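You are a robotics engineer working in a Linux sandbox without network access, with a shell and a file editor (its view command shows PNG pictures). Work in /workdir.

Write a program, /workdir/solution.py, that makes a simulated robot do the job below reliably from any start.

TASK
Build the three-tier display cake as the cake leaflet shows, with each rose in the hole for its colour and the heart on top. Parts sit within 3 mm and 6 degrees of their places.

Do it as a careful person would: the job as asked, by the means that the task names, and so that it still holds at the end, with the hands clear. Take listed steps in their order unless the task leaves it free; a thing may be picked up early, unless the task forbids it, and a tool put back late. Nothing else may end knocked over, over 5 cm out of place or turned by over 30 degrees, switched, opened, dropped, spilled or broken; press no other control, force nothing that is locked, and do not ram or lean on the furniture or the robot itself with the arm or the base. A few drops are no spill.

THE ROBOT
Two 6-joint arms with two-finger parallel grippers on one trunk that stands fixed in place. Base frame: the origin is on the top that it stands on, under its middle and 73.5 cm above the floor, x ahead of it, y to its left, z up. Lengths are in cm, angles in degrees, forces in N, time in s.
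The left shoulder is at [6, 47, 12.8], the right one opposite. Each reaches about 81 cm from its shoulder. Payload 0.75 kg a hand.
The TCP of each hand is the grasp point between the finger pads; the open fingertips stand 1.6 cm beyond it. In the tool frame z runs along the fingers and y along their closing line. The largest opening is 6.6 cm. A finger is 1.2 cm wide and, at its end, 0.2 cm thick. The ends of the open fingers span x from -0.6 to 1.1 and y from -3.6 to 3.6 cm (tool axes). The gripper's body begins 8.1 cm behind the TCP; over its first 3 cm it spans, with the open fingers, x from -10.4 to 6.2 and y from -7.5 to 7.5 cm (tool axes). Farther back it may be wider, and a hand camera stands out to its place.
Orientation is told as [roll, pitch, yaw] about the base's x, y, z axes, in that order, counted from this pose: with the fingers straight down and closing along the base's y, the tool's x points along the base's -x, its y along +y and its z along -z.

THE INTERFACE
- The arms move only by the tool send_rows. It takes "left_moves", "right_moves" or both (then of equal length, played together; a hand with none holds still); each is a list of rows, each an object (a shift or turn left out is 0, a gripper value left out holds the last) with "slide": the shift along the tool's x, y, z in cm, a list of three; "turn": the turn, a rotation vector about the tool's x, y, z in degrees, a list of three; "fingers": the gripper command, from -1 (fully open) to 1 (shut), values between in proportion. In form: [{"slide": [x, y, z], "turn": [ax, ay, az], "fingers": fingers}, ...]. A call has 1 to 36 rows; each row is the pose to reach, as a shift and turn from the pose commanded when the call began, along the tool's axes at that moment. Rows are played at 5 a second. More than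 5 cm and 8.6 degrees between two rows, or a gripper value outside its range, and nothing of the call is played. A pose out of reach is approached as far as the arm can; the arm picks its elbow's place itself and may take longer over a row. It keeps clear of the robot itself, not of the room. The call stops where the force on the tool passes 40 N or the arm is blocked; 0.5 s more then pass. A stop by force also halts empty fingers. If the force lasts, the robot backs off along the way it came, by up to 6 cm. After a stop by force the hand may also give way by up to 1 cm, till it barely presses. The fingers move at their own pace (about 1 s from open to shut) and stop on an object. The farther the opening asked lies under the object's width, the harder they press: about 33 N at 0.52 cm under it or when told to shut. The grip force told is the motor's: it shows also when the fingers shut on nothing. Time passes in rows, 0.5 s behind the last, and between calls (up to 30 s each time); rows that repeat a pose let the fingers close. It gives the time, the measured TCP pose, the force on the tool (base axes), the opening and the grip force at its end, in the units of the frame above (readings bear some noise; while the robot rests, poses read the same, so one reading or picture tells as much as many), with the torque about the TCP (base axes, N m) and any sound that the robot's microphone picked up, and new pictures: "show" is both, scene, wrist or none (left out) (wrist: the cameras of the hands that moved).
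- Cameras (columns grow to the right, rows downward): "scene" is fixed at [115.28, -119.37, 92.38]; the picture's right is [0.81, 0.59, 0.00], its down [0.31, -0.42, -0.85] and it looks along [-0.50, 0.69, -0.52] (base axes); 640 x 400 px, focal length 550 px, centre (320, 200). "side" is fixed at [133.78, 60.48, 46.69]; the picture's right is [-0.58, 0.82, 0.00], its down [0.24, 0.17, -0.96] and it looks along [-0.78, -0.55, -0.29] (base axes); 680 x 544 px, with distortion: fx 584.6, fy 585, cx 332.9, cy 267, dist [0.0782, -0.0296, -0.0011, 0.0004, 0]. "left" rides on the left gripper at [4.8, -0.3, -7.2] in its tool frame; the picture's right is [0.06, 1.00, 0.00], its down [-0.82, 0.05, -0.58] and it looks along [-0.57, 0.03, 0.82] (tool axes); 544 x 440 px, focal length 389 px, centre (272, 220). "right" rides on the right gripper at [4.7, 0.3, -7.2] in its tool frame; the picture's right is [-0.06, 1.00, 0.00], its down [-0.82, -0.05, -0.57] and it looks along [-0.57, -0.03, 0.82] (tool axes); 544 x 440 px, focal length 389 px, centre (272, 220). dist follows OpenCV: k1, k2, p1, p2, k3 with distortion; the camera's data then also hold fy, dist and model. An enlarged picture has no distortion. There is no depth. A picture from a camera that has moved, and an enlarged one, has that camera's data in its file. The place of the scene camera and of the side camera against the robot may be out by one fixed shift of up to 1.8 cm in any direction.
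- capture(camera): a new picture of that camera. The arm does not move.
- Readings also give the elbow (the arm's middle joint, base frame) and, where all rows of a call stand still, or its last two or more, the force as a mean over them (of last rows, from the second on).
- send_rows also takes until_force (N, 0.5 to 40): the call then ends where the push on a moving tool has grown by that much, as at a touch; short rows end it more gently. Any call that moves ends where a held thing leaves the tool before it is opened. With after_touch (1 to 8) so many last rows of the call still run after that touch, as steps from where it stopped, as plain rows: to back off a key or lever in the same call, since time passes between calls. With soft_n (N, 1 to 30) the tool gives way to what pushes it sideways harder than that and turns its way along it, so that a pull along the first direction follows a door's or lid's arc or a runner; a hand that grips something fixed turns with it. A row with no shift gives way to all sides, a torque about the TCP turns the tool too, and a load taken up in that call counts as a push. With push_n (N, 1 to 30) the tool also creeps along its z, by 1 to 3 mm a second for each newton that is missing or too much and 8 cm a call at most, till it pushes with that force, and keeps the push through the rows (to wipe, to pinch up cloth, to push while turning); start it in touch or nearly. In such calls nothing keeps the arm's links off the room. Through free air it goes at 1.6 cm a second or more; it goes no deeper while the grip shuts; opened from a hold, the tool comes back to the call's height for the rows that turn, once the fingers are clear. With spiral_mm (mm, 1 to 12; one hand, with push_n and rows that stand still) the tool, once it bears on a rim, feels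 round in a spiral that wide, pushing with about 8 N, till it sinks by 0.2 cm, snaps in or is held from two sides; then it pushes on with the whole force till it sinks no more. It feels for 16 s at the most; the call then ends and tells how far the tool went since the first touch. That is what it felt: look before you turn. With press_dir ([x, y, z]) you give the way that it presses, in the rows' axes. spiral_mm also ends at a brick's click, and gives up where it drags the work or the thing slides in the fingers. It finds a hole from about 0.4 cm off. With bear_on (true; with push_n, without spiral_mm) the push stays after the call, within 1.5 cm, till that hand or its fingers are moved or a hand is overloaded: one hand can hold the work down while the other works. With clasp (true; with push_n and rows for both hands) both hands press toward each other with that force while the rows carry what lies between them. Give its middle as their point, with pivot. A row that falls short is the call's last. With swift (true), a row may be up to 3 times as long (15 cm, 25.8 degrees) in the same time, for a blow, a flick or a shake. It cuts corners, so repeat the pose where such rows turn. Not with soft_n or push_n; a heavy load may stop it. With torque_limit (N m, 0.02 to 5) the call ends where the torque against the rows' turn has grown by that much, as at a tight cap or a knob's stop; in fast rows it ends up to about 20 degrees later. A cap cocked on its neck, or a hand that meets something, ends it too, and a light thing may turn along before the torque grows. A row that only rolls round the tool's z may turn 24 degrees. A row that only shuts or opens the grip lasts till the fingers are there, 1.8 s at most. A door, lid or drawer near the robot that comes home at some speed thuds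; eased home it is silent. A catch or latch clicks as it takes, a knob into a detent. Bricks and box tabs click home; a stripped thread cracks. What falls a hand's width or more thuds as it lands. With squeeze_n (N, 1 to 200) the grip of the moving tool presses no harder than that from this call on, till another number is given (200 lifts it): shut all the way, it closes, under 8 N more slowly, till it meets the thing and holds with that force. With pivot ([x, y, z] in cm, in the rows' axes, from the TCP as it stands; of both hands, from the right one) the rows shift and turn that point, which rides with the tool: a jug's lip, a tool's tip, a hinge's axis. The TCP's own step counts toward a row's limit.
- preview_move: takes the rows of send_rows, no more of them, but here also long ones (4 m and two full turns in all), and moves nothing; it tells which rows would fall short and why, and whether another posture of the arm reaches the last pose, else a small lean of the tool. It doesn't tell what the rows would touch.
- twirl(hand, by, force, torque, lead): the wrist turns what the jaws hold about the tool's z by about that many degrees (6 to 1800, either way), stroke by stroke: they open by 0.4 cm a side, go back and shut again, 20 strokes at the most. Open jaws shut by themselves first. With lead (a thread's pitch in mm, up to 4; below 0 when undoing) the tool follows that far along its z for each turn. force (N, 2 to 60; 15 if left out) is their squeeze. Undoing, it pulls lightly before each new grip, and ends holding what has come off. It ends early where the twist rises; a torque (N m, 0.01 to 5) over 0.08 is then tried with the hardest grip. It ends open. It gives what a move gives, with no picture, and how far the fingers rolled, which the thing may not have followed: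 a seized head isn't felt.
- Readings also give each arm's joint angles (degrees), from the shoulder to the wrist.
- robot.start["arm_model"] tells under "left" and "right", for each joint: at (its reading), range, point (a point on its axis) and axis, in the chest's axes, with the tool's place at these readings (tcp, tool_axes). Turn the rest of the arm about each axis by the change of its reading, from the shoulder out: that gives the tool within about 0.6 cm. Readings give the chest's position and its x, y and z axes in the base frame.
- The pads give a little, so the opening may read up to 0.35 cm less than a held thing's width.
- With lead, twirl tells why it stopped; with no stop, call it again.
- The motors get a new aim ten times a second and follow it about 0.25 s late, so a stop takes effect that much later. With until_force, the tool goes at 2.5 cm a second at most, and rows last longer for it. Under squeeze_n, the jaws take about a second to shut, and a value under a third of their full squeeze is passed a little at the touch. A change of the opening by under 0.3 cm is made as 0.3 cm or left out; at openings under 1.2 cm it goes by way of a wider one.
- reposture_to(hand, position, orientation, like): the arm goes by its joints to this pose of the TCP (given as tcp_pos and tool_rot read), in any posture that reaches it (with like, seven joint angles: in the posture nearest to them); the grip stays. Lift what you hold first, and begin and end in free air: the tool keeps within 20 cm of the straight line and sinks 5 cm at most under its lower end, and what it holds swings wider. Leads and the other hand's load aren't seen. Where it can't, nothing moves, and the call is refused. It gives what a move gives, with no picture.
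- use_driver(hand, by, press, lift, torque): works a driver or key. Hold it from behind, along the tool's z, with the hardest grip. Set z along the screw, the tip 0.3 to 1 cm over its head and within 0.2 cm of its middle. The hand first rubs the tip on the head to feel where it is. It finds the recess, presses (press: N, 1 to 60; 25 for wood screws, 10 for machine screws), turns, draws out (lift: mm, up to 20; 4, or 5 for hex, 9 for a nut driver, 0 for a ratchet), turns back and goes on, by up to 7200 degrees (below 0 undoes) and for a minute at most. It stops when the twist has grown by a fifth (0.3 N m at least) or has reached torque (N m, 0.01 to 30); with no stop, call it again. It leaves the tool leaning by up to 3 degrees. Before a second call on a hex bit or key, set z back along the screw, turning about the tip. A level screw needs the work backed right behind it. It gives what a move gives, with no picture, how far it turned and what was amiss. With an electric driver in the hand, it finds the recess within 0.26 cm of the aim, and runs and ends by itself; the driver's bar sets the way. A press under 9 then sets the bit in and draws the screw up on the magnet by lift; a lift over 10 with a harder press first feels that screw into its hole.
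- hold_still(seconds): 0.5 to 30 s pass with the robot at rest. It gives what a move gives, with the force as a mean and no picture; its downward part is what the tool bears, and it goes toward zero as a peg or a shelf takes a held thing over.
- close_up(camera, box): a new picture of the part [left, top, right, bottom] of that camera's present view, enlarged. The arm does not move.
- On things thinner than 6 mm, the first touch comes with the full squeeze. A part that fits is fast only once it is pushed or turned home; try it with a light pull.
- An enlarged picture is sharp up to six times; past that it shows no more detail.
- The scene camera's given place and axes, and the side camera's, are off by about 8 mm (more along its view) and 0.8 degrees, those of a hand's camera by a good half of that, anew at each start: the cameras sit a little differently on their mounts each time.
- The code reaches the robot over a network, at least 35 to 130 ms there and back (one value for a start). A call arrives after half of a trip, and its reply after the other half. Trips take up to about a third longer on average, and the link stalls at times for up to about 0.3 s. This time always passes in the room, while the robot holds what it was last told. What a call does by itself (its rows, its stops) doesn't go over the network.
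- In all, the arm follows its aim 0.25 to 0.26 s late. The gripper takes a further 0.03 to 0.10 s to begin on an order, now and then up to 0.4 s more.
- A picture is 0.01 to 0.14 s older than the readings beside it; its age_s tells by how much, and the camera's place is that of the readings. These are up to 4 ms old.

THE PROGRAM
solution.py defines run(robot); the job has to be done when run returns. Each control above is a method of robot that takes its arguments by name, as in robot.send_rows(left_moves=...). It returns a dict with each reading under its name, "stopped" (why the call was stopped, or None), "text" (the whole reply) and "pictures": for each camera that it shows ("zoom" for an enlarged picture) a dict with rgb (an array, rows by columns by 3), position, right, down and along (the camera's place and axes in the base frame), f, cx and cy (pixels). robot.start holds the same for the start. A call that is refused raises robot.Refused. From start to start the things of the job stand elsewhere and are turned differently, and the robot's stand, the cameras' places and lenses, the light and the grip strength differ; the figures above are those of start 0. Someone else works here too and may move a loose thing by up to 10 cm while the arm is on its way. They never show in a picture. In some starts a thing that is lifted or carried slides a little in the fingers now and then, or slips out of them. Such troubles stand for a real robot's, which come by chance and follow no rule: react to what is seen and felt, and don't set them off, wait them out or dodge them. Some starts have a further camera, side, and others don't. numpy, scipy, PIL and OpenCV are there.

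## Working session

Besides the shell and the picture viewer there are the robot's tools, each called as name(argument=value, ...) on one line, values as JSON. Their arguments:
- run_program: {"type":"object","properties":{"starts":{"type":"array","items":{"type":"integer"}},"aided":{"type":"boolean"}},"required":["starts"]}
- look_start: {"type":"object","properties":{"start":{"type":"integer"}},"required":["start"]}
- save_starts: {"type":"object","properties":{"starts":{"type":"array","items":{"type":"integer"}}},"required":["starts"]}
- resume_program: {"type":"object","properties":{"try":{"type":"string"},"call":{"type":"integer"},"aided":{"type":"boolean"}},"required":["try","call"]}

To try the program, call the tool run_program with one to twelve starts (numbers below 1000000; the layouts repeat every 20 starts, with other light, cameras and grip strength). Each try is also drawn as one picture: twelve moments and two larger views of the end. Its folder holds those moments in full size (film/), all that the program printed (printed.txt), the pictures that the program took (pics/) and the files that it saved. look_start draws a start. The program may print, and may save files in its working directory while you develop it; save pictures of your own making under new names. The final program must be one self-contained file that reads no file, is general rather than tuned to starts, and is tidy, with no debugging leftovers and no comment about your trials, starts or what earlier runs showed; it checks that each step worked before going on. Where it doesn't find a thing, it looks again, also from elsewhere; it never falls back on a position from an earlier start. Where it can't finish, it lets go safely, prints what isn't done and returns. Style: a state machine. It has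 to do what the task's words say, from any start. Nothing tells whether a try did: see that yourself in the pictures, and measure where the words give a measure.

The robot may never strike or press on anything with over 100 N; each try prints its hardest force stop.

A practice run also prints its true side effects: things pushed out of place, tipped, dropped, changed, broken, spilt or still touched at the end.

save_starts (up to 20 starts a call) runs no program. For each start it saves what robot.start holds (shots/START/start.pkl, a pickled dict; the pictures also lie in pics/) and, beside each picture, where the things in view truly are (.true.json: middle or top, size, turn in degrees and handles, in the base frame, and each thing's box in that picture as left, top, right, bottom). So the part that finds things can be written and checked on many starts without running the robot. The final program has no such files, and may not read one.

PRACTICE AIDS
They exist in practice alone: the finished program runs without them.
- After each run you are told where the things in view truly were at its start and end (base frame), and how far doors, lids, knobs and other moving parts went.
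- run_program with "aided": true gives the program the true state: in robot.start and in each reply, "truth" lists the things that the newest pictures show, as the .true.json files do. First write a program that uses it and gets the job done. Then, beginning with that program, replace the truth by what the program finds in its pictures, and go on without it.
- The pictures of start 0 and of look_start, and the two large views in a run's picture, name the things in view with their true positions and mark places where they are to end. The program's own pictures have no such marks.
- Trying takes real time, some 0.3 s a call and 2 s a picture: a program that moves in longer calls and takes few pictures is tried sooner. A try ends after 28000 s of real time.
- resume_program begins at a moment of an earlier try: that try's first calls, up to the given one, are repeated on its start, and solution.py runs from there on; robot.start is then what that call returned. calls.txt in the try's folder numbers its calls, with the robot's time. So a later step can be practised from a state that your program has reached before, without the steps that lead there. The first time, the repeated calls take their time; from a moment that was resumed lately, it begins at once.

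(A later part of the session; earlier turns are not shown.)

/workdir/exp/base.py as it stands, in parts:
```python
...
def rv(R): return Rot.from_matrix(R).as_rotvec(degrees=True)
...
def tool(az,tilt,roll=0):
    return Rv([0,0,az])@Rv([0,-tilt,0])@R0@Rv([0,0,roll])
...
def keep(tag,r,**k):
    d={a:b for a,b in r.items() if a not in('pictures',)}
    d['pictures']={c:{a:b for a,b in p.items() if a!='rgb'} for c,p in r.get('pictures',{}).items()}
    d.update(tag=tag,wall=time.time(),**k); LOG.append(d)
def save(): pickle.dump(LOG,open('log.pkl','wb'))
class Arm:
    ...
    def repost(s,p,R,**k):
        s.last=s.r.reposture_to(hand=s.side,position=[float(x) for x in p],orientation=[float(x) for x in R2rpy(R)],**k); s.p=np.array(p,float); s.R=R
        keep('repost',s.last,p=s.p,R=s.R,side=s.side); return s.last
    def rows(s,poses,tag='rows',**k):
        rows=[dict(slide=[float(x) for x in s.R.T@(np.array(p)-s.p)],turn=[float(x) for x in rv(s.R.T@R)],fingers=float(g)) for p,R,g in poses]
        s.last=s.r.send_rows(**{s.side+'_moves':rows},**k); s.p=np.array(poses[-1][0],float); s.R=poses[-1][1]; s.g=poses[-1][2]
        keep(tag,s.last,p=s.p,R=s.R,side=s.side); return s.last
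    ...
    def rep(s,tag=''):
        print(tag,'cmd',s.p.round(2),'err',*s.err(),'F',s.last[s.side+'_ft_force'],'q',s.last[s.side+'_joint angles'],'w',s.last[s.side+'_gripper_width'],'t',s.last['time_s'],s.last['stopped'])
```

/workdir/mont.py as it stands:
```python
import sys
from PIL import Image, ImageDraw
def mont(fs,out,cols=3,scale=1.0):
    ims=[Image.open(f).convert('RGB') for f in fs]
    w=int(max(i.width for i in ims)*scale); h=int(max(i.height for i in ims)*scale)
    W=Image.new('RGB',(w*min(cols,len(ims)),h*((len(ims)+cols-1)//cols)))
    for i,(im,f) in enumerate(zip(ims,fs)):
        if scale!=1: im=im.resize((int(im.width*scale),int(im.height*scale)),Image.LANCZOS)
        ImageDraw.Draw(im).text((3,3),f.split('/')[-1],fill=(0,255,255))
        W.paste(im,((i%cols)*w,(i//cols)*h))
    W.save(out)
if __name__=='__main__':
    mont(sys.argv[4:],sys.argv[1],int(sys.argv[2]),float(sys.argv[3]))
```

View /workdir/v/a.png

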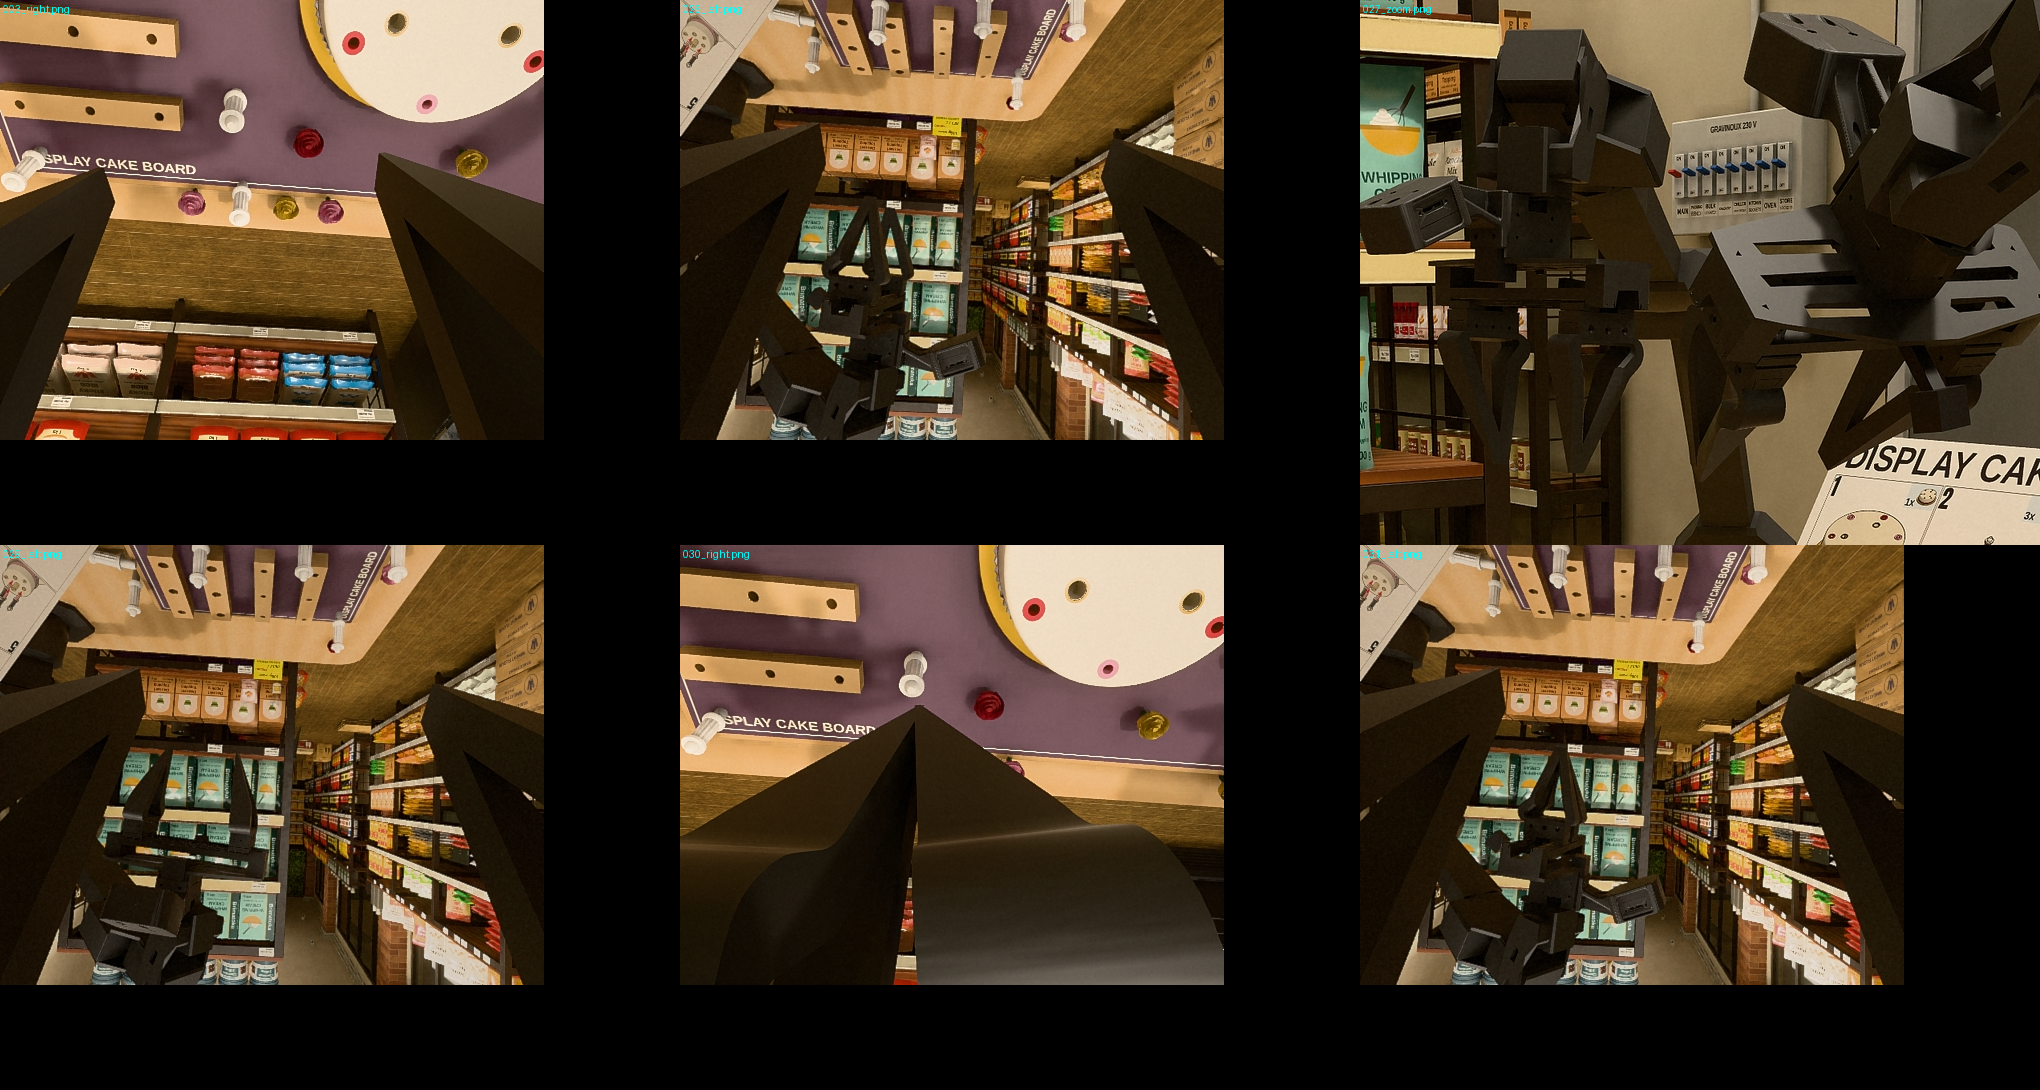

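```bash
cd /workdir; cat >> exp/base.py <<'E'
UP,FORE,HAND,BEND=30.594,30.0,20.0,11.31
def Rz(a): a=np.radians(a); c,s=np.cos(a),np.sin(a); return np.array([[c,-s,0],[s,c,0],[0,0,1.]])
def Ry(a): a=np.radians(a); c,s=np.cos(a),np.sin(a); return np.array([[c,0,s],[0,1.,0],[-s,0,c]])
SH={'left':np.array([6,47,12.8]),'right':np.array([6,-47,12.8])}
def canon(side,q):
    m=-1 if side=='left' else 1
    return np.array([m*q[0],q[1],q[3],m*q[4],q[5],m*q[6]])
def fk(side,q):
    A=Rz(q[0]); F=A@Ry(q[1]+q[2]); R=F@Rz(q[3])@Ry(q[4])@Rz(q[5])
    return SH[side]+UP*(A@Ry(q[1]+BEND))[:,2]+FORE*F[:,2]+HAND*R[:,2],R
def ik(side,p,R):
    w=np.array(p)-HAND*R[:,2]-SH[side]; d=np.linalg.norm(w)
    if d>60.2: return None
    q0=np.degrees(np.arctan2(w[1],w[0])); e=np.degrees(np.arccos((d*d-UP*UP-FORE*FORE)/(2*UP*FORE)))
    a=np.degrees(np.arctan2(np.hypot(w[0],w[1]),w[2])-np.arccos((d*d+UP*UP-FORE*FORE)/(2*UP*d)))
    W=(Rz(q0)@Ry(a+e)).T@R
    q=np.array([q0,a-BEND,e+BEND,np.degrees(np.arctan2(W[1,2],W[0,2])),np.degrees(np.arccos(W[2,2])),np.degrees(np.arctan2(W[2,1],-W[2,0]))])
    if q[1]>66 or q[4]>121 or abs(q[3])>168 or abs(q[5])>168: return None
    return q
def jgo(s,p,R,g=None,hold=1,**k):
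    g=s.g if g is None else g
    qa=ik(s.side,s.p,s.R); qb=ik(s.side,p,R)
    if qb is None: print('no ik',p); return None
    n=1
    while True:
        P=[fk(s.side,qa+(qb-qa)*i/n) for i in range(n+1)]
        if all(np.linalg.norm(a[0]-b[0])<4 and np.linalg.norm(rv(a[1].T@b[1]))<8 for a,b in zip(P,P[1:])): break
        n+=1
    P=[(a,b,g) for a,b in P[1:]]+[(P[-1][0],P[-1][1],g)]*hold
    while len(P)>18:
        s.rows(P[:18]); P=P[18:]
    return s.rows(P,**k)
Arm.jgo=jgo
def azim(side,p): return np.degrees(np.arctan2(p[1]-SH[side][1],p[0]-6))
CAMP=np.array([4.75,0,-7.2]); CAMZ=np.array([-.57,0,.82])
E
cat > exp/e2.py <<'E'
def run(robot):
    t0=time.time(); print('start wall',t0)
    rng=np.random.default_rng(1)
    L=Arm(robot,'left'); R=Arm(robot,'right')
    L.repost([30,40,30],tool(-15,0)); R.repost([30,-40,30],tool(15,0))
    sc=robot.start['pictures']['scene']
    def px(P):
        d=np.array(P)-sc['position']; z=d@sc['along']; return sc['cx']+sc['f']*(d@sc['right'])/z, sc['cy']+sc['f']*(d@sc['down'])/z
    for P,h in (([47,0,0],230),([47,-25,0],100),([47,0,0],100),([47,25,0],100)):
        u,v=px(P); keep('zoom',robot.close_up(camera='scene',box=[int(max(0,u-h)),int(max(0,v-h*.625)),int(min(640,u+h)),int(min(400,v+h*.625))]))
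    for A,tg in ((R,np.array([46,-24,2.])),(L,np.array([48,20,2.]))):
        n=0
        while n<22:
            p=np.array([rng.uniform(33,62),np.sign(tg[1])*rng.uniform(12,48),rng.uniform(15,30)])
            Rt=tool(azim(A.side,p)+rng.uniform(-60,60),rng.uniform(-25,55),rng.uniform(-160,160))
            q=ik(A.side,p,Rt)
            if q is None or q[4]<25 or abs(q[3])>70: continue
            c=p+Rt@CAMP; d=tg-c
            if (Rt@CAMZ)@d/np.linalg.norm(d)<.96 or np.linalg.norm(d)<20 : continue
            if p[0]<42 and abs(p[1])<30: continue
            qa=ik(A.side,A.p,A.R)
            if any(fk(A.side,qa+(q-qa)*t)[0][2]<14 or (fk(A.side,qa+(q-qa)*t)[0][0]<42 and abs(fk(A.side,qa+(q-qa)*t)[0][1])<28) for t in np.linspace(0,1,9)): continue
            A.jgo(p,Rt,show='wrist'); n+=1
            if 'reach' in A.last['text']: A.rep('FAR')
        A.jgo([40,np.sign(tg[1])*45,30],tool(0,0))
    print('wall',time.time()-t0)
    save()
E
cat exp/base.py exp/e2.py > solution.py
```

```text
(no output)
```

run_program(starts=[2,6,7])

```text
start 2: the program ran to its end; ended at 162 s after 65 calls; force stops 0; side effects: none; picture: runs/005_start2/film.png
truly, at the start (base frame, cm): bottom tier middle [53.5, 2.1, 4.1], turned 96.0 degrees; pillar middle [50.9, -27.3, 4.5], turned -156.0 degrees; pillar middle [36.9, -21.6, 4.5], turned 95.0 degrees; pillar middle [60.0, -33.4, 4.5], turned 9.0 degrees; pillar middle [36.5, -27.4, 4.5], turned -94.0 degrees; pillar middle [66.8, -19.0, 4.5], turned 37.0 degrees; red rose middle [69.2, -25.2, 1.7], turned 165.0 degrees; red rose middle [51.2, -22.0, 3.0], turned 118.0 degrees; middle tier middle [43.5, 22.5, 4.9], turned 90.0 degrees; red rose middle [69.5, 27.7, 1.8], turned -133.0 degrees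; pink rose middle [68.0, -1.0, 3.0], turned 73.0 degrees; pink rose middle [43.8, -22.9, 2.6], turned -142.0 degrees; pillar middle [39.1, -36.1, 3.3], turned -5.0 degrees; pink rose middle [53.3, 21.0, 3.0], turned 63.0 degrees; yellow rose middle [56.9, -29.8, 2.3], turned 89.0 degrees; yellow rose middle [51.8, -13.3, 3.0], turned -114.0 degrees
truly, at the end (base frame, cm): bottom tier middle [53.5, 2.1, 4.1], turned 96.0 degrees; pillar middle [50.9, -27.3, 4.5], turned -156.0 degrees; pillar middle [36.9, -21.6, 4.5], turned 95.0 degrees; pillar middle [60.0, -33.4, 4.5], turned 9.0 degrees; pillar middle [36.5, -27.4, 4.5], turned -94.0 degrees; pillar middle [66.8, -19.0, 4.5], turned 37.0 degrees; red rose middle [69.2, -25.2, 1.7], turned 165.0 degrees; red rose middle [51.2, -22.0, 3.0], turned 118.0 degrees; middle tier middle [43.5, 22.5, 4.9], turned 90.0 degrees; red rose middle [69.5, 27.7, 1.8], turned -133.0 degrees; pink rose middle [68.0, -1.0, 3.0], turned 73.0 degrees; pink rose middle [43.8, -22.9, 2.6], turned -142.0 degrees; pillar middle [39.1, -36.1, 3.3], turned -5.0 degrees; pink rose middle [53.3, 21.0, 3.0], turned 63.0 degrees; yellow rose middle [56.9, -29.8, 2.3], turned 89.0 degrees; yellow rose middle [51.8, -13.3, 3.0], turned -114.0 degrees
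start wall 1798971196.3727274
wall 174.9134123325348

start 6: the program ran to its end; ended at 164 s after 65 calls; force stops 0; side effects: none; picture: runs/005_start6/film.png
truly, at the start (base frame, cm): bottom tier middle [42.5, -2.5, 4.1], turned 90.0 degrees; pillar middle [40.3, -39.7, 4.5], turned -98.0 degrees; pillar middle [45.7, -38.4, 4.5], turned -129.0 degrees; pillar middle [36.0, -24.0, 4.7], turned -27.0 degrees; pillar middle [31.4, -39.4, 4.5], turned 166.0 degrees; pillar middle [32.3, -34.7, 4.5], turned -160.0 degrees; red rose middle [63.2, -14.3, 3.0], turned 55.0 degrees; red rose middle [45.5, -24.3, 2.3], turned -86.0 degrees; middle tier middle [38.5, 17.5, 4.9], turned 90.0 degrees; red rose middle [54.6, 13.6, 3.0], turned 134.0 degrees; pink rose middle [30.5, -28.9, 1.8], turned -98.0 degrees; pink rose middle [41.8, -30.0, 3.4], turned 133.0 degrees; pillar middle [58.3, 0.8, 4.5], turned 24.0 degrees; pink rose middle [61.1, 7.5, 3.0], turned -80.0 degrees; yellow rose middle [39.2, -18.5, 3.0], turned 37.0 degrees; yellow rose middle [42.1, -24.1, 3.4], turned -95.0 degrees
truly, at the end (base frame, cm): bottom tier middle [42.5, -2.5, 4.1], turned 90.0 degrees; pillar middle [40.3, -39.7, 4.5], turned -98.0 degrees; pillar middle [45.7, -38.4, 4.5], turned -129.0 degrees; pillar middle [36.0, -24.0, 4.7], turned -27.0 degrees; pillar middle [31.4, -39.4, 4.5], turned 166.0 degrees; pillar middle [32.3, -34.7, 4.5], turned -160.0 degrees; red rose middle [63.2, -14.3, 3.0], turned 55.0 degrees; red rose middle [45.5, -24.3, 2.3], turned -86.0 degrees; middle tier middle [38.5, 17.5, 4.9], turned 90.0 degrees; red rose middle [54.6, 13.6, 3.0], turned 134.0 degrees; pink rose middle [30.5, -28.9, 1.8], turned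 -98.0 degrees; pink rose middle [41.8, -30.0, 3.4], turned 133.0 degrees; pillar middle [58.3, 0.8, 4.5], turned 24.0 degrees; pink rose middle [61.1, 7.5, 3.0], turned -80.0 degrees; yellow rose middle [39.2, -18.5, 3.0], turned 37.0 degrees; yellow rose middle [42.1, -24.1, 3.4], turned -95.0 degrees
start wall 1798971196.4056528
wall 176.90757703781128

start 7: the program ran to its end; ended at 162 s after 65 calls; force stops 0; side effects: none; picture: runs/005_start7/film.png
truly, at the start (base frame, cm): bottom tier middle [42.9, -2.2, 4.1], turned 90.0 degrees; pillar middle [59.1, -8.1, 4.5], turned -129.0 degrees; pillar middle [63.8, -36.0, 4.5], turned -123.0 degrees; pillar middle [53.2, -19.5, 4.5], turned 162.0 degrees; pillar middle [33.6, -21.0, 4.5], turned -74.0 degrees; pillar middle [47.7, -38.2, 4.5], turned 64.0 degrees; red rose middle [30.4, -37.9, 1.8], turned 159.0 degrees; red rose middle [62.0, -41.0, 1.8], turned -73.0 degrees; middle tier middle [38.9, 17.8, 4.9], turned 90.0 degrees; red rose middle [63.7, 31.3, 3.0], turned 30.0 degrees; pink rose middle [52.7, -37.3, 3.0], turned 58.0 degrees; pink rose middle [63.3, -1.1, 3.0], turned 162.0 degrees; pillar middle [58.2, -18.4, 4.5], turned 60.0 degrees; pink rose middle [56.2, -0.2, 3.0], turned 1.0 degrees; yellow rose middle [42.4, -29.6, 3.5], turned -168.0 degrees; yellow rose middle [63.8, -23.8, 3.0], turned -130.0 degrees
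truly, at the end (base frame, cm): bottom tier middle [42.9, -2.2, 4.1], turned 90.0 degrees; pillar middle [59.1, -8.1, 4.5], turned -129.0 degrees; pillar middle [63.8, -36.0, 4.5], turned -123.0 degrees; pillar middle [53.2, -19.5, 4.5], turned 162.0 degrees; pillar middle [33.6, -21.0, 4.5], turned -74.0 degrees; pillar middle [47.7, -38.2, 4.5], turned 64.0 degrees; red rose middle [30.4, -37.9, 1.8], turned 159.0 degrees; red rose middle [62.0, -41.0, 1.8], turned -73.0 degrees; middle tier middle [38.9, 17.8, 4.9], turned 90.0 degrees; red rose middle [63.7, 31.3, 3.0], turned 30.0 degrees; pink rose middle [52.7, -37.3, 3.0], turned 58.0 degrees; pink rose middle [63.3, -1.1, 3.0], turned 162.0 degrees; pillar middle [58.2, -18.4, 4.5], turned 60.0 degrees; pink rose middle [56.2, -0.2, 3.0], turned 1.0 degrees; yellow rose middle [42.4, -29.6, 3.5], turned -168.0 degrees; yellow rose middle [63.8, -23.8, 3.0], turned -130.0 degrees
start wall 1798971196.4072094
wall 172.02380752563477
```

```bash
cd /workdir/runs/005_start2/pics; ls | grep png | tr '\n' ' '; python3 ../../../mont.py ../../../v/a.png 4 0.75 $(ls *zoom.png) $(ls *right.png | sed -n 2,9p) $(ls *left.png | sed -n 2,5p)
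```

```text
000_left.png 000_right.png 000_scene.png 000_side.png 003_zoom.png 004_zoom.png 005_zoom.png 006_zoom.png 007_right.png 009_right.png 010_right.png 011_right.png 013_right.png 016_right.png 019_right.png 022_right.png 025_right.png 026_right.png 030_right.png 035_right.png 036_right.png 037_right.png 039_right.png 040_right.png 042_right.png 043_right.png 044_right.png 046_right.png 047_right.png 049_right.png 052_left.png 053_left.png 054_left.png 056_left.png 057_left.png 059_left.png 060_left.png 061_left.png 063_left.png 064_left.png 065_left.png 066_left.png 068_left.png 069_left.png 072_left.png 075_left.png 076_left.png 077_left.png 078_left.png 079_left.png 082_left.png 085_left.png 
```

View /workdir/v/a.png

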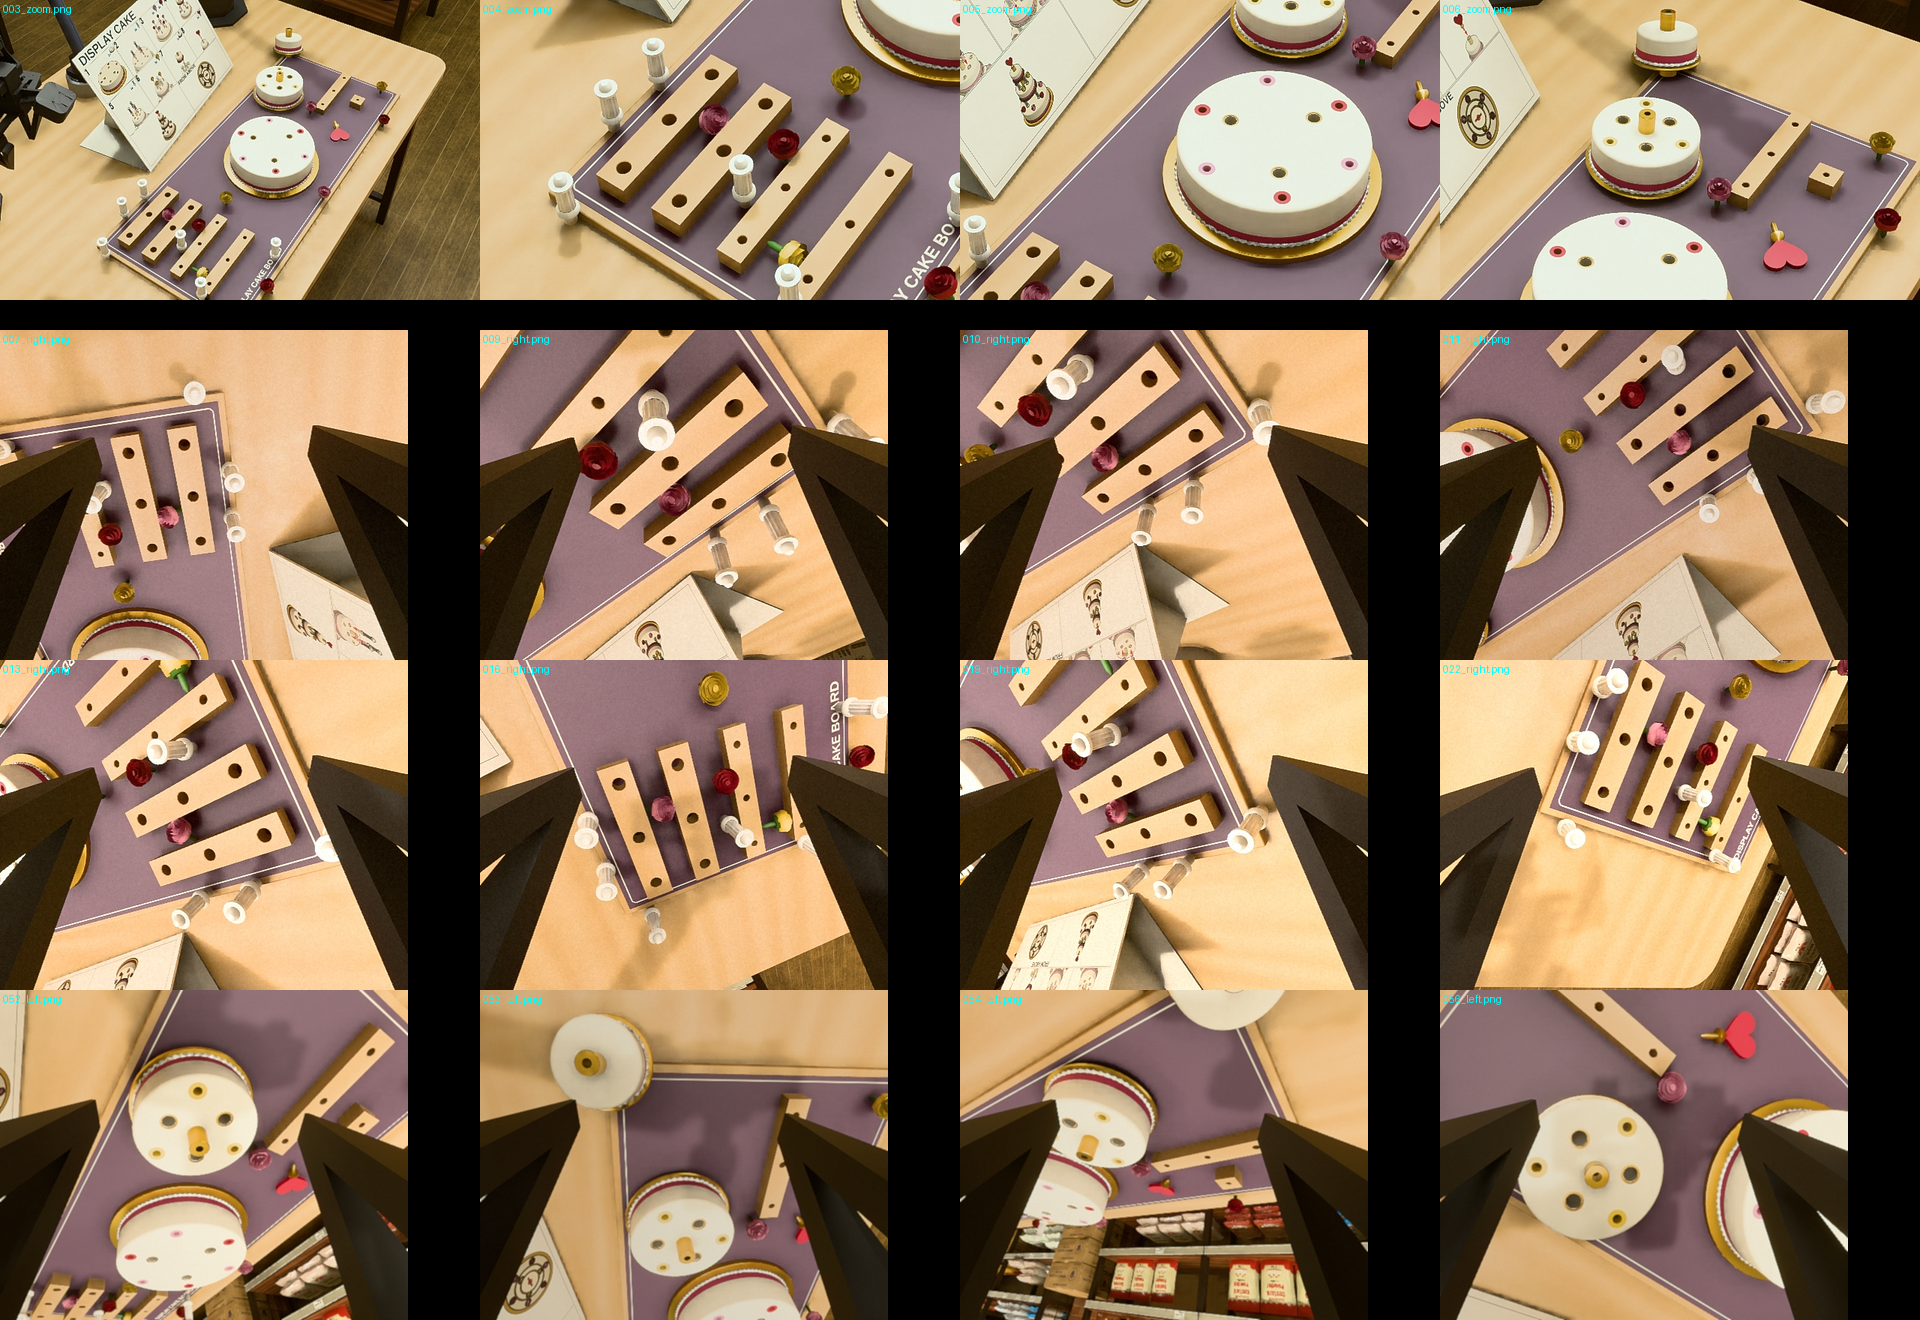

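```bash
cd /workdir; cat > cams.py <<'E'
import numpy as np, json, cv2
from scipy.spatial.transform import Rotation as Rot
class Cam:
    def __init__(s,p,R,f,cx,cy,img=None):
        s.p=np.array(p,float); s.R=np.array(R,float); s.f=f; s.c=np.array([cx,cy],float); s.img=img
    def proj(s,P):
        d=(np.asarray(P)-s.p)@s.R
        return d[...,:2]/d[...,2:]*s.f+s.c
    def depth(s,P): return (np.asarray(P)-s.p)@s.R[:,2]
    def ray(s,uv):
        uv=np.asarray(uv,float); d=np.concatenate([(uv-s.c)/s.f,np.ones(uv.shape[:-1]+(1,))],-1)@s.R.T
        return d/np.linalg.norm(d,axis=-1,keepdims=True)
    def plane(s,uv,z):
        d=s.ray(uv); return s.p+d*((z-s.p[2])/d[...,2:])
    def moved(s,x):
        return Cam(s.p+x[:3],Rot.from_rotvec(x[3:]).as_matrix()@s.R,s.f,*s.c,s.img)
def load(f):
    j=json.load(open(f.replace('.png','.json'))); R=np.array([j['right'],j['down'],j['along']]).T
    U,_,V=np.linalg.svd(R)
    c=Cam(j['position'],U@V,j['f'],j['cx']-.5,j['cy']-.5,cv2.imread(f)[...,::-1].copy()); c.name=f; c.j=j; return c
def rect(c,z,x0,x1,y0,y1,k=15):
    X,Y=np.meshgrid(np.arange(x0,x1,1/k),np.arange(y0,y1,1/k),indexing='ij')
    uv=c.proj(np.stack([X,Y,0*X+z],-1)).astype(np.float32)
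    im=cv2.remap(c.img,uv[...,0],uv[...,1],cv2.INTER_LINEAR)
    for x in range(int(x0),int(x1),5):
        cv2.line(im,(0,int((x-x0)*k)),(im.shape[1],int((x-x0)*k)),(0,255,255),1); cv2.putText(im,str(x),(0,int((x-x0)*k)+12),0,.45,(0,0,255),1)
    for y in range(int(y0),int(y1),5):
        cv2.line(im,(int((y-y0)*k),0),(int((y-y0)*k),im.shape[0]),(0,255,255),1); cv2.putText(im,str(y),(int((y-y0)*k),12),0,.45,(0,0,255),1)
    return im
def wr(f,im): cv2.imwrite(f,im[...,::-1])
E
python3 -c "
from cams import *
c=load('runs/005_start7/pics/003_zoom.png')
wr('v/a.png',np.vstack([rect(c,1.2,25,75,-45,45,16),rect(c,3.0,25,65,-45,45,16)]))
"
```

```text
(no output)
```

View /workdir/v/a.png

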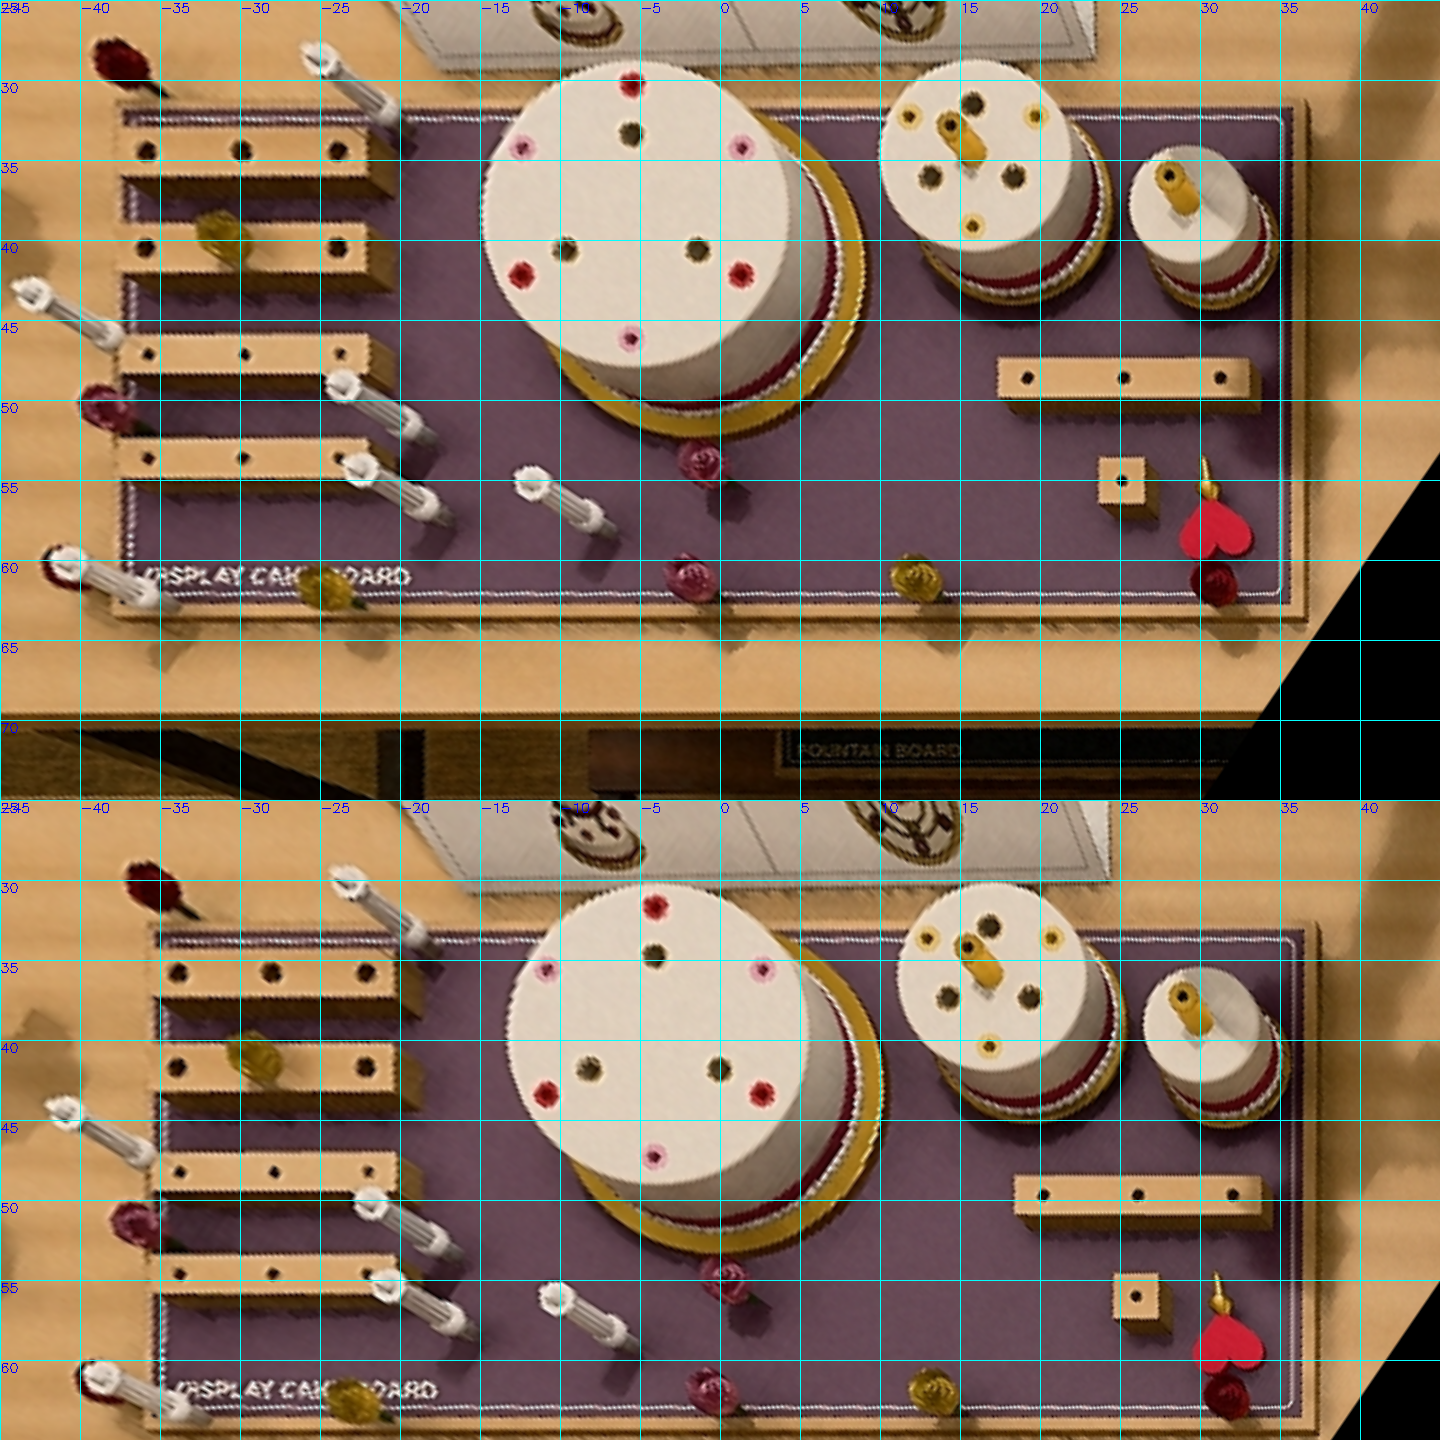

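```bash
cd /workdir; cat > ba1.py <<'E'
from cams import *
import glob,pickle,sys
from scipy.optimize import least_squares
# board frame: origin at nominal bottom tier place
def model():
    P=[];K=[]
    for x,z,k in((36.9,3.0,'P'),(42.9,3.0,'P'),(49.4,3.0,'r'),(55.9,3.0,'r')):
        for y in(-35.2,-29.2,-23.2): P.append([x-42.9,y+2.2,z]);K.append(k)
    for y in(18.8,24.8,30.8): P.append([50.9-42.9,y+2.2,3.0]);K.append('r')
    P.append([57.4-42.9,24.8+2.2,3.2]);K.append('r')
    return np.array(P),K
def tierpts(c,yaw,kind):
    o=[]
    L=((4.6,90,7.0),(7.5,90,7.0),(7.5,30,7.0)) if kind==0 else((2.8,90,6.5),(4.3,30,6.5))
    for r,a,z in L:
        for k in range(3):
            t=np.radians(a+yaw+120*k); o.append([c[0]+r*np.cos(t),c[1]+r*np.sin(t),z])
    return np.array(o)
def blobs(img):
    g=cv2.GaussianBlur(img.astype(np.float32),(0,0),.7)
    out=[]
    v=g[...,1]
    bg=cv2.morphologyEx(v,cv2.MORPH_CLOSE,cv2.getStructuringElement(cv2.MORPH_ELLIPSE,(41,41)))
    for ch,th in((1,.62),(2,.8)):
        v=g[...,ch]; bg=cv2.morphologyEx(v,cv2.MORPH_CLOSE,cv2.getStructuringElement(cv2.MORPH_RECT,(31,31)))
        m=((v<th*bg)&(bg>(110 if ch==1 else 150))).astype(np.uint8)
        m=cv2.morphologyEx(m,cv2.MORPH_OPEN,np.ones((3,3)))
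        for c in cv2.findContours(m,cv2.RETR_EXTERNAL,cv2.CHAIN_APPROX_NONE)[0]:
            if len(c)<12: continue
            (x,y),(a,b),t=cv2.fitEllipse(c); A=cv2.contourArea(c)
            if A<25 or A>1200 or abs(A/(np.pi*a*b/4)-1)>.05 or min(a,b)<.4*max(a,b): continue
            M=cv2.moments(c); out.append([M['m10']/M['m00'],M['m01']/M['m00'],max(a,b),ch])
    return np.array(out).reshape(-1,4)
if __name__=='__main__':
  res={}
  for s,off,B,M in((2,(47.5,2.5),(53.5,2.1,96),(43.5,22.5,90)),(6,(42.5,-2.5),(42.5,-2.5,90),(38.5,17.5,90)),(7,(42.9,-2.2),(42.9,-2.2,90),(38.9,17.8,90))):
    P=np.vstack([model()[0]+[*off,0],tierpts(B,B[2],0),tierpts(M,M[2],1)])
    for f in sorted(glob.glob(f'runs/005_start{s}/pics/0*t.png')+glob.glob(f'runs/005_start{s}/pics/0*zoom.png')):
        if '000_' in f: continue
        c=load(f); b=blobs(c.img)
        if len(b)<4: continue
        ok=c.depth(P)>5
        best=(-1,)
        uv=c.proj(P[ok]); ids=np.where(ok)[0]
        for i in range(len(uv)):
            for j in range(len(b)):
                d=b[j,:2]-uv[i]
                if np.hypot(*d)>70: continue
                for rot in(-4,0,4):
                    a=np.radians(rot); Q=(uv-uv[i])@np.array([[np.cos(a),np.sin(a)],[-np.sin(a),np.cos(a)]])+b[j,:2]
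                    D=np.linalg.norm(Q[:,None]-b[None,:,:2],axis=2); sc=np.exp(-(D.min(1)/10)**2).sum()-np.hypot(*d)/70
                    if sc>best[0]: best=(sc,D)
        if best[0]<2: continue
        D=best[1]; x=np.zeros(6)
        for th in(16,9,6):
            I=np.where(D.min(1)<th)[0]; J=D.argmin(1)[I]
            if len(I)<4: break
            r=least_squares(lambda x:np.r_[(c.moved(x).proj(P[ids[I]])-b[J,:2]).ravel(),x[:3]/1.5,x[3:]*15],x,loss='soft_l1'); x=r.x
            D=np.linalg.norm(c.moved(x).proj(P[ids])[:,None]-b[None,:,:2],axis=2)
        if len(I)>=5: res[f]=dict(s=s,x=x,ids=ids[I],uv=b[J,:2],off=off,B=B,M=M)
        print(f[5:],len(I),x[:3].round(1),np.degrees(x[3:]).round(1),np.abs(r.fun[:-6]).mean().round(1)) if s==6 else 0
  pickle.dump(res,open('ba1.pkl','wb'))
E
python3 ba1.py
```

```text
Traceback (most recent call last):
  File "/workdir/ba1.py", line 40, in <module>
    c=load(f); b=blobs(c.img)
                 ~~~~~^^^^^^^
  File "/workdir/ba1.py", line 31, in blobs
    if A<25 or A>1200 or abs(A/(np.pi*a*b/4)-1)>.05 or min(a,b)<.4*max(a,b): continue
                             ~^^~~~~~~~~~~~~
ZeroDivisionError: float division by zero
```

```bash
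cd /workdir; sed -i 's/abs(A\/(np.pi\*a\*b\/4)-1)/abs(A\/(np.pi*a*b\/4+1e-9)-1)/' ba1.py; python3 ba1.py; cat > ba2.py <<'E'
from ba1 import *
from scipy.sparse import lil_matrix
res=pickle.load(open('ba1.pkl','rb')); F=list(res); C=[load(f) for f in F]
P0=model()[0]
def pts(g,r):
    P=P0+g[:48].reshape(16,3); t=g[48:]
    o=[]
    for c,L in((r['B'],((4.6+t[0],90,7.0+t[5]),(7.5+t[1],90,7.0+t[5]),(7.5+t[1],30,7.0+t[5]))),(r['M'],((2.8+t[2],90,6.5+t[4]),(4.3+t[3],30,6.5+t[4])))):
        for rr,a,z in L:
            for k in range(3):
                a_=np.radians(a+c[2]+120*k); o.append([c[0]+rr*np.cos(a_),c[1]+rr*np.sin(a_),z])
    return np.vstack([P+[*r['off'],0],o])
def fun(x):
    g=x[:54]; o=[]
    for i,(f,c) in enumerate(zip(F,C)):
        y=x[54+6*i:60+6*i]; r=res[f]
        o+= [(c.moved(y).proj(pts(g,r)[r['ids']])-r['uv']).ravel(),y[:3]/3,y[3:]*5]
    return np.concatenate(o+[g[:53]*.3,g[53:]*100])
x=np.r_[np.zeros(54),np.concatenate([res[f]['x'] for f in F])]
S=lil_matrix((len(fun(x)),len(x))); S[:,:54]=1; k=0
for i,f in enumerate(F):
    n=2*len(res[f]['ids'])+6; S[k:k+n,54+6*i:60+6*i]=1; k+=n
r=least_squares(fun,x,jac_sparsity=S,loss='cauchy',f_scale=1.,max_nfev=40,x_scale=np.r_[np.ones(54),np.tile([1,1,1,.03,.03,.03],len(F))]); x=r.x
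print(len(F),np.median(np.abs(r.fun)))
print((P0+x[:48].reshape(16,3)).round(2)); print(x[48:54]+[4.6,7.5,2.8,4.3,6.5,7])
for i,f in enumerate(F): res[f]['x']=x[54+6*i:60+6*i]
pickle.dump(res,open('ba2.pkl','wb'))
E
time python3 ba2.py
```

```text
005_start6/pics/003_zoom.png 11 [-0.5 -0.  -0.1] [ 0.7 -0.8 -0.1] 0.2
005_start6/pics/004_zoom.png 16 [-0.6 -0.   1.4] [ 1.2 -1.2  0. ] 0.6
005_start6/pics/005_zoom.png 10 [-0.9  0.2  0.1] [ 0.6 -1.   0. ] 0.5
005_start6/pics/006_zoom.png 4 [ 0.1  0.1 -0.4] [ 0.3 -0.9 -0.1] 0.1
005_start6/pics/007_right.png 10 [-0.5  1.3  0.2] [-2.7 -2.6 -2.3] 0.7
005_start6/pics/009_right.png 7 [0.1 0.5 0.4] [-2.2 -1.2 -2.4] 0.2
005_start6/pics/010_right.png 8 [0.3 0.7 0.4] [-2.7 -0.3 -1. ] 0.8
005_start6/pics/011_right.png 12 [-1.   0.7  0.1] [-0.9 -3.  -1.8] 0.9
005_start6/pics/013_right.png 9 [0.3 0.6 0.1] [-1.   0.3 -0.3] 0.8
005_start6/pics/016_right.png 10 [-0.6  0.2  0.1] [-0.2 -3.1 -1.6] 0.6
005_start6/pics/019_right.png 8 [ 0.1  0.5 -0.1] [-1.3  1.  -1.1] 0.2
005_start6/pics/022_right.png 6 [ 0.2  0.2 -0.2] [-0.4 -0.5 -2. ] 0.1
005_start6/pics/025_right.png 10 [0.3 1.  0.5] [-2.9 -0.8 -1.5] 0.8
005_start6/pics/026_right.png 8 [-1.6  0.7  0.3] [-1.2 -4.  -2. ] 0.6
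005_start6/pics/030_right.png 6 [-0.6  0.6 -0.3] [-1.4 -1.4 -1. ] 0.9
005_start6/pics/035_right.png 9 [-1.   0.2  0.3] [-0.5 -3.1 -1.9] 0.8
005_start6/pics/036_right.png 12 [ 0.2  0.6 -0. ] [ 0.6 -1.5  0.2] 0.9
005_start6/pics/037_right.png 9 [-0.3  1.3  0.3] [-2.7 -2.3 -1.8] 0.7
005_start6/pics/039_right.png 9 [0.1 0.6 0. ] [-0.8  0.2 -1.6] 0.2
005_start6/pics/040_right.png 10 [0.8 1.1 0.1] [-2.4  0.8 -1.6] 0.5
005_start6/pics/042_right.png 8 [-0.2  1.2  0.2] [-0.4 -2.5 -1. ] 0.5
005_start6/pics/043_right.png 11 [-0.2  0.9  0.1] [-1.8 -1.1 -1.8] 0.7
005_start6/pics/044_right.png 7 [-0.   0.6  0.1] [-2.2  0.4 -2.6] 0.1
005_start6/pics/046_right.png 5 [ 0.1  0.6 -0. ] [-0.9 -0.2 -1.5] 0.2
005_start6/pics/047_right.png 11 [ 0.3  0.9 -0.1] [-2.5 -0.1 -1.5] 1.1
005_start6/pics/049_right.png 8 [0.1 0.7 0.1] [-1.   0.4 -1.2] 0.3
005_start6/pics/052_left.png 10 [-0.1 -0.7 -0.4] [ 4.5 -3.  -1.2] 0.9
005_start6/pics/053_left.png 7 [-0.2 -0.8  0.8] [ 5.5 -1.5 -1.1] 0.5
005_start6/pics/056_left.png 12 [-0.6 -1.3  0.5] [ 4.3 -4.4 -1.8] 1.7
005_start6/pics/057_left.png 10 [-0.1 -0.9 -0. ] [ 2.  -3.5 -1. ] 0.5
005_start6/pics/059_left.png 6 [-0.  -0.   0.1] [ 0.5 -4.3 -2.7] 1.6
005_start6/pics/060_left.png 11 [-0.2 -0.7 -0.3] [ 4.4 -2.2 -0.3] 0.7
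005_start6/pics/061_left.png 4 [ 0.3 -0.2  0.9] [ 4.8  0.2 -1.9] 0.6
005_start6/pics/063_left.png 6 [ 2.3 -0.4 -0.7] [ 1.6  2.1 -3.8] 1.6
005_start6/pics/064_left.png 12 [-0.4 -1.   0.6] [ 5.4 -1.4 -0.7] 0.7
005_start6/pics/065_left.png 6 [-0.8 -1.5  0.7] [ 5.8 -3.8 -0.2] 0.4
005_start6/pics/066_left.png 8 [ 1.  -0.4  0.5] [ 4.3 -0.3 -3. ] 1.8
005_start6/pics/068_left.png 8 [-0.5 -1.2  0.5] [ 3.6 -3.2 -2.6] 1.4
005_start6/pics/069_left.png 9 [ 0.1 -1.1  0.5] [ 5.4 -2.2 -1.7] 0.6
005_start6/pics/072_left.png 5 [1.1 1.3 0.5] [-2.1  0.2 -1. ] 1.1
005_start6/pics/075_left.png 4 [-1.3 -0.4 -0.4] [ 3.8 -4.  -0.4] 0.6
005_start6/pics/077_left.png 9 [-0.4 -1.3  1.2] [ 6.5 -2.2 -1.1] 0.5
005_start6/pics/078_left.png 10 [-0.9 -1.5  1.6] [ 6.6 -2.3 -0.3] 0.6
005_start6/pics/079_left.png 17 [-0.1 -1.5  0.7] [ 5.3 -1.8 -0.2] 1.2
005_start6/pics/082_left.png 7 [-1.   0.6 -0.3] [-0.4 -4.8 -3.5] 1.1
005_start6/pics/085_left.png 7 [ 0.7 -0.6 -0.1] [ 2.3 -0.8 -2.5] 1.6
134 0.25208435055873624
[[-6.010e+00 -3.302e+01  2.990e+00]
 [-6.030e+00 -2.704e+01  3.010e+00]
 [-6.060e+00 -2.105e+01  3.000e+00]
 [-0.000e+00 -3.301e+01  3.040e+00]
 [-3.000e-02 -2.701e+01  3.030e+00]
 [-7.000e-02 -2.104e+01  3.060e+00]
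 [ 6.510e+00 -3.299e+01  2.960e+00]
 [ 6.460e+00 -2.700e+01  2.960e+00]
 [ 6.420e+00 -2.102e+01  2.970e+00]
 [ 1.300e+01 -3.295e+01  3.010e+00]
 [ 1.297e+01 -2.698e+01  3.030e+00]
 [ 1.293e+01 -2.097e+01  3.020e+00]
 [ 7.800e+00  2.108e+01  3.100e+00]
 [ 7.860e+00  2.711e+01  3.010e+00]
 [ 7.970e+00  3.311e+01  2.910e+00]
 [ 1.449e+01  2.700e+01  3.250e+00]]
[4.55827772 7.4999308  2.83670887 4.32034663 6.49540124 7.00267935]
real	0m30.789s
user	0m28.936s
sys	0m0.255s
```

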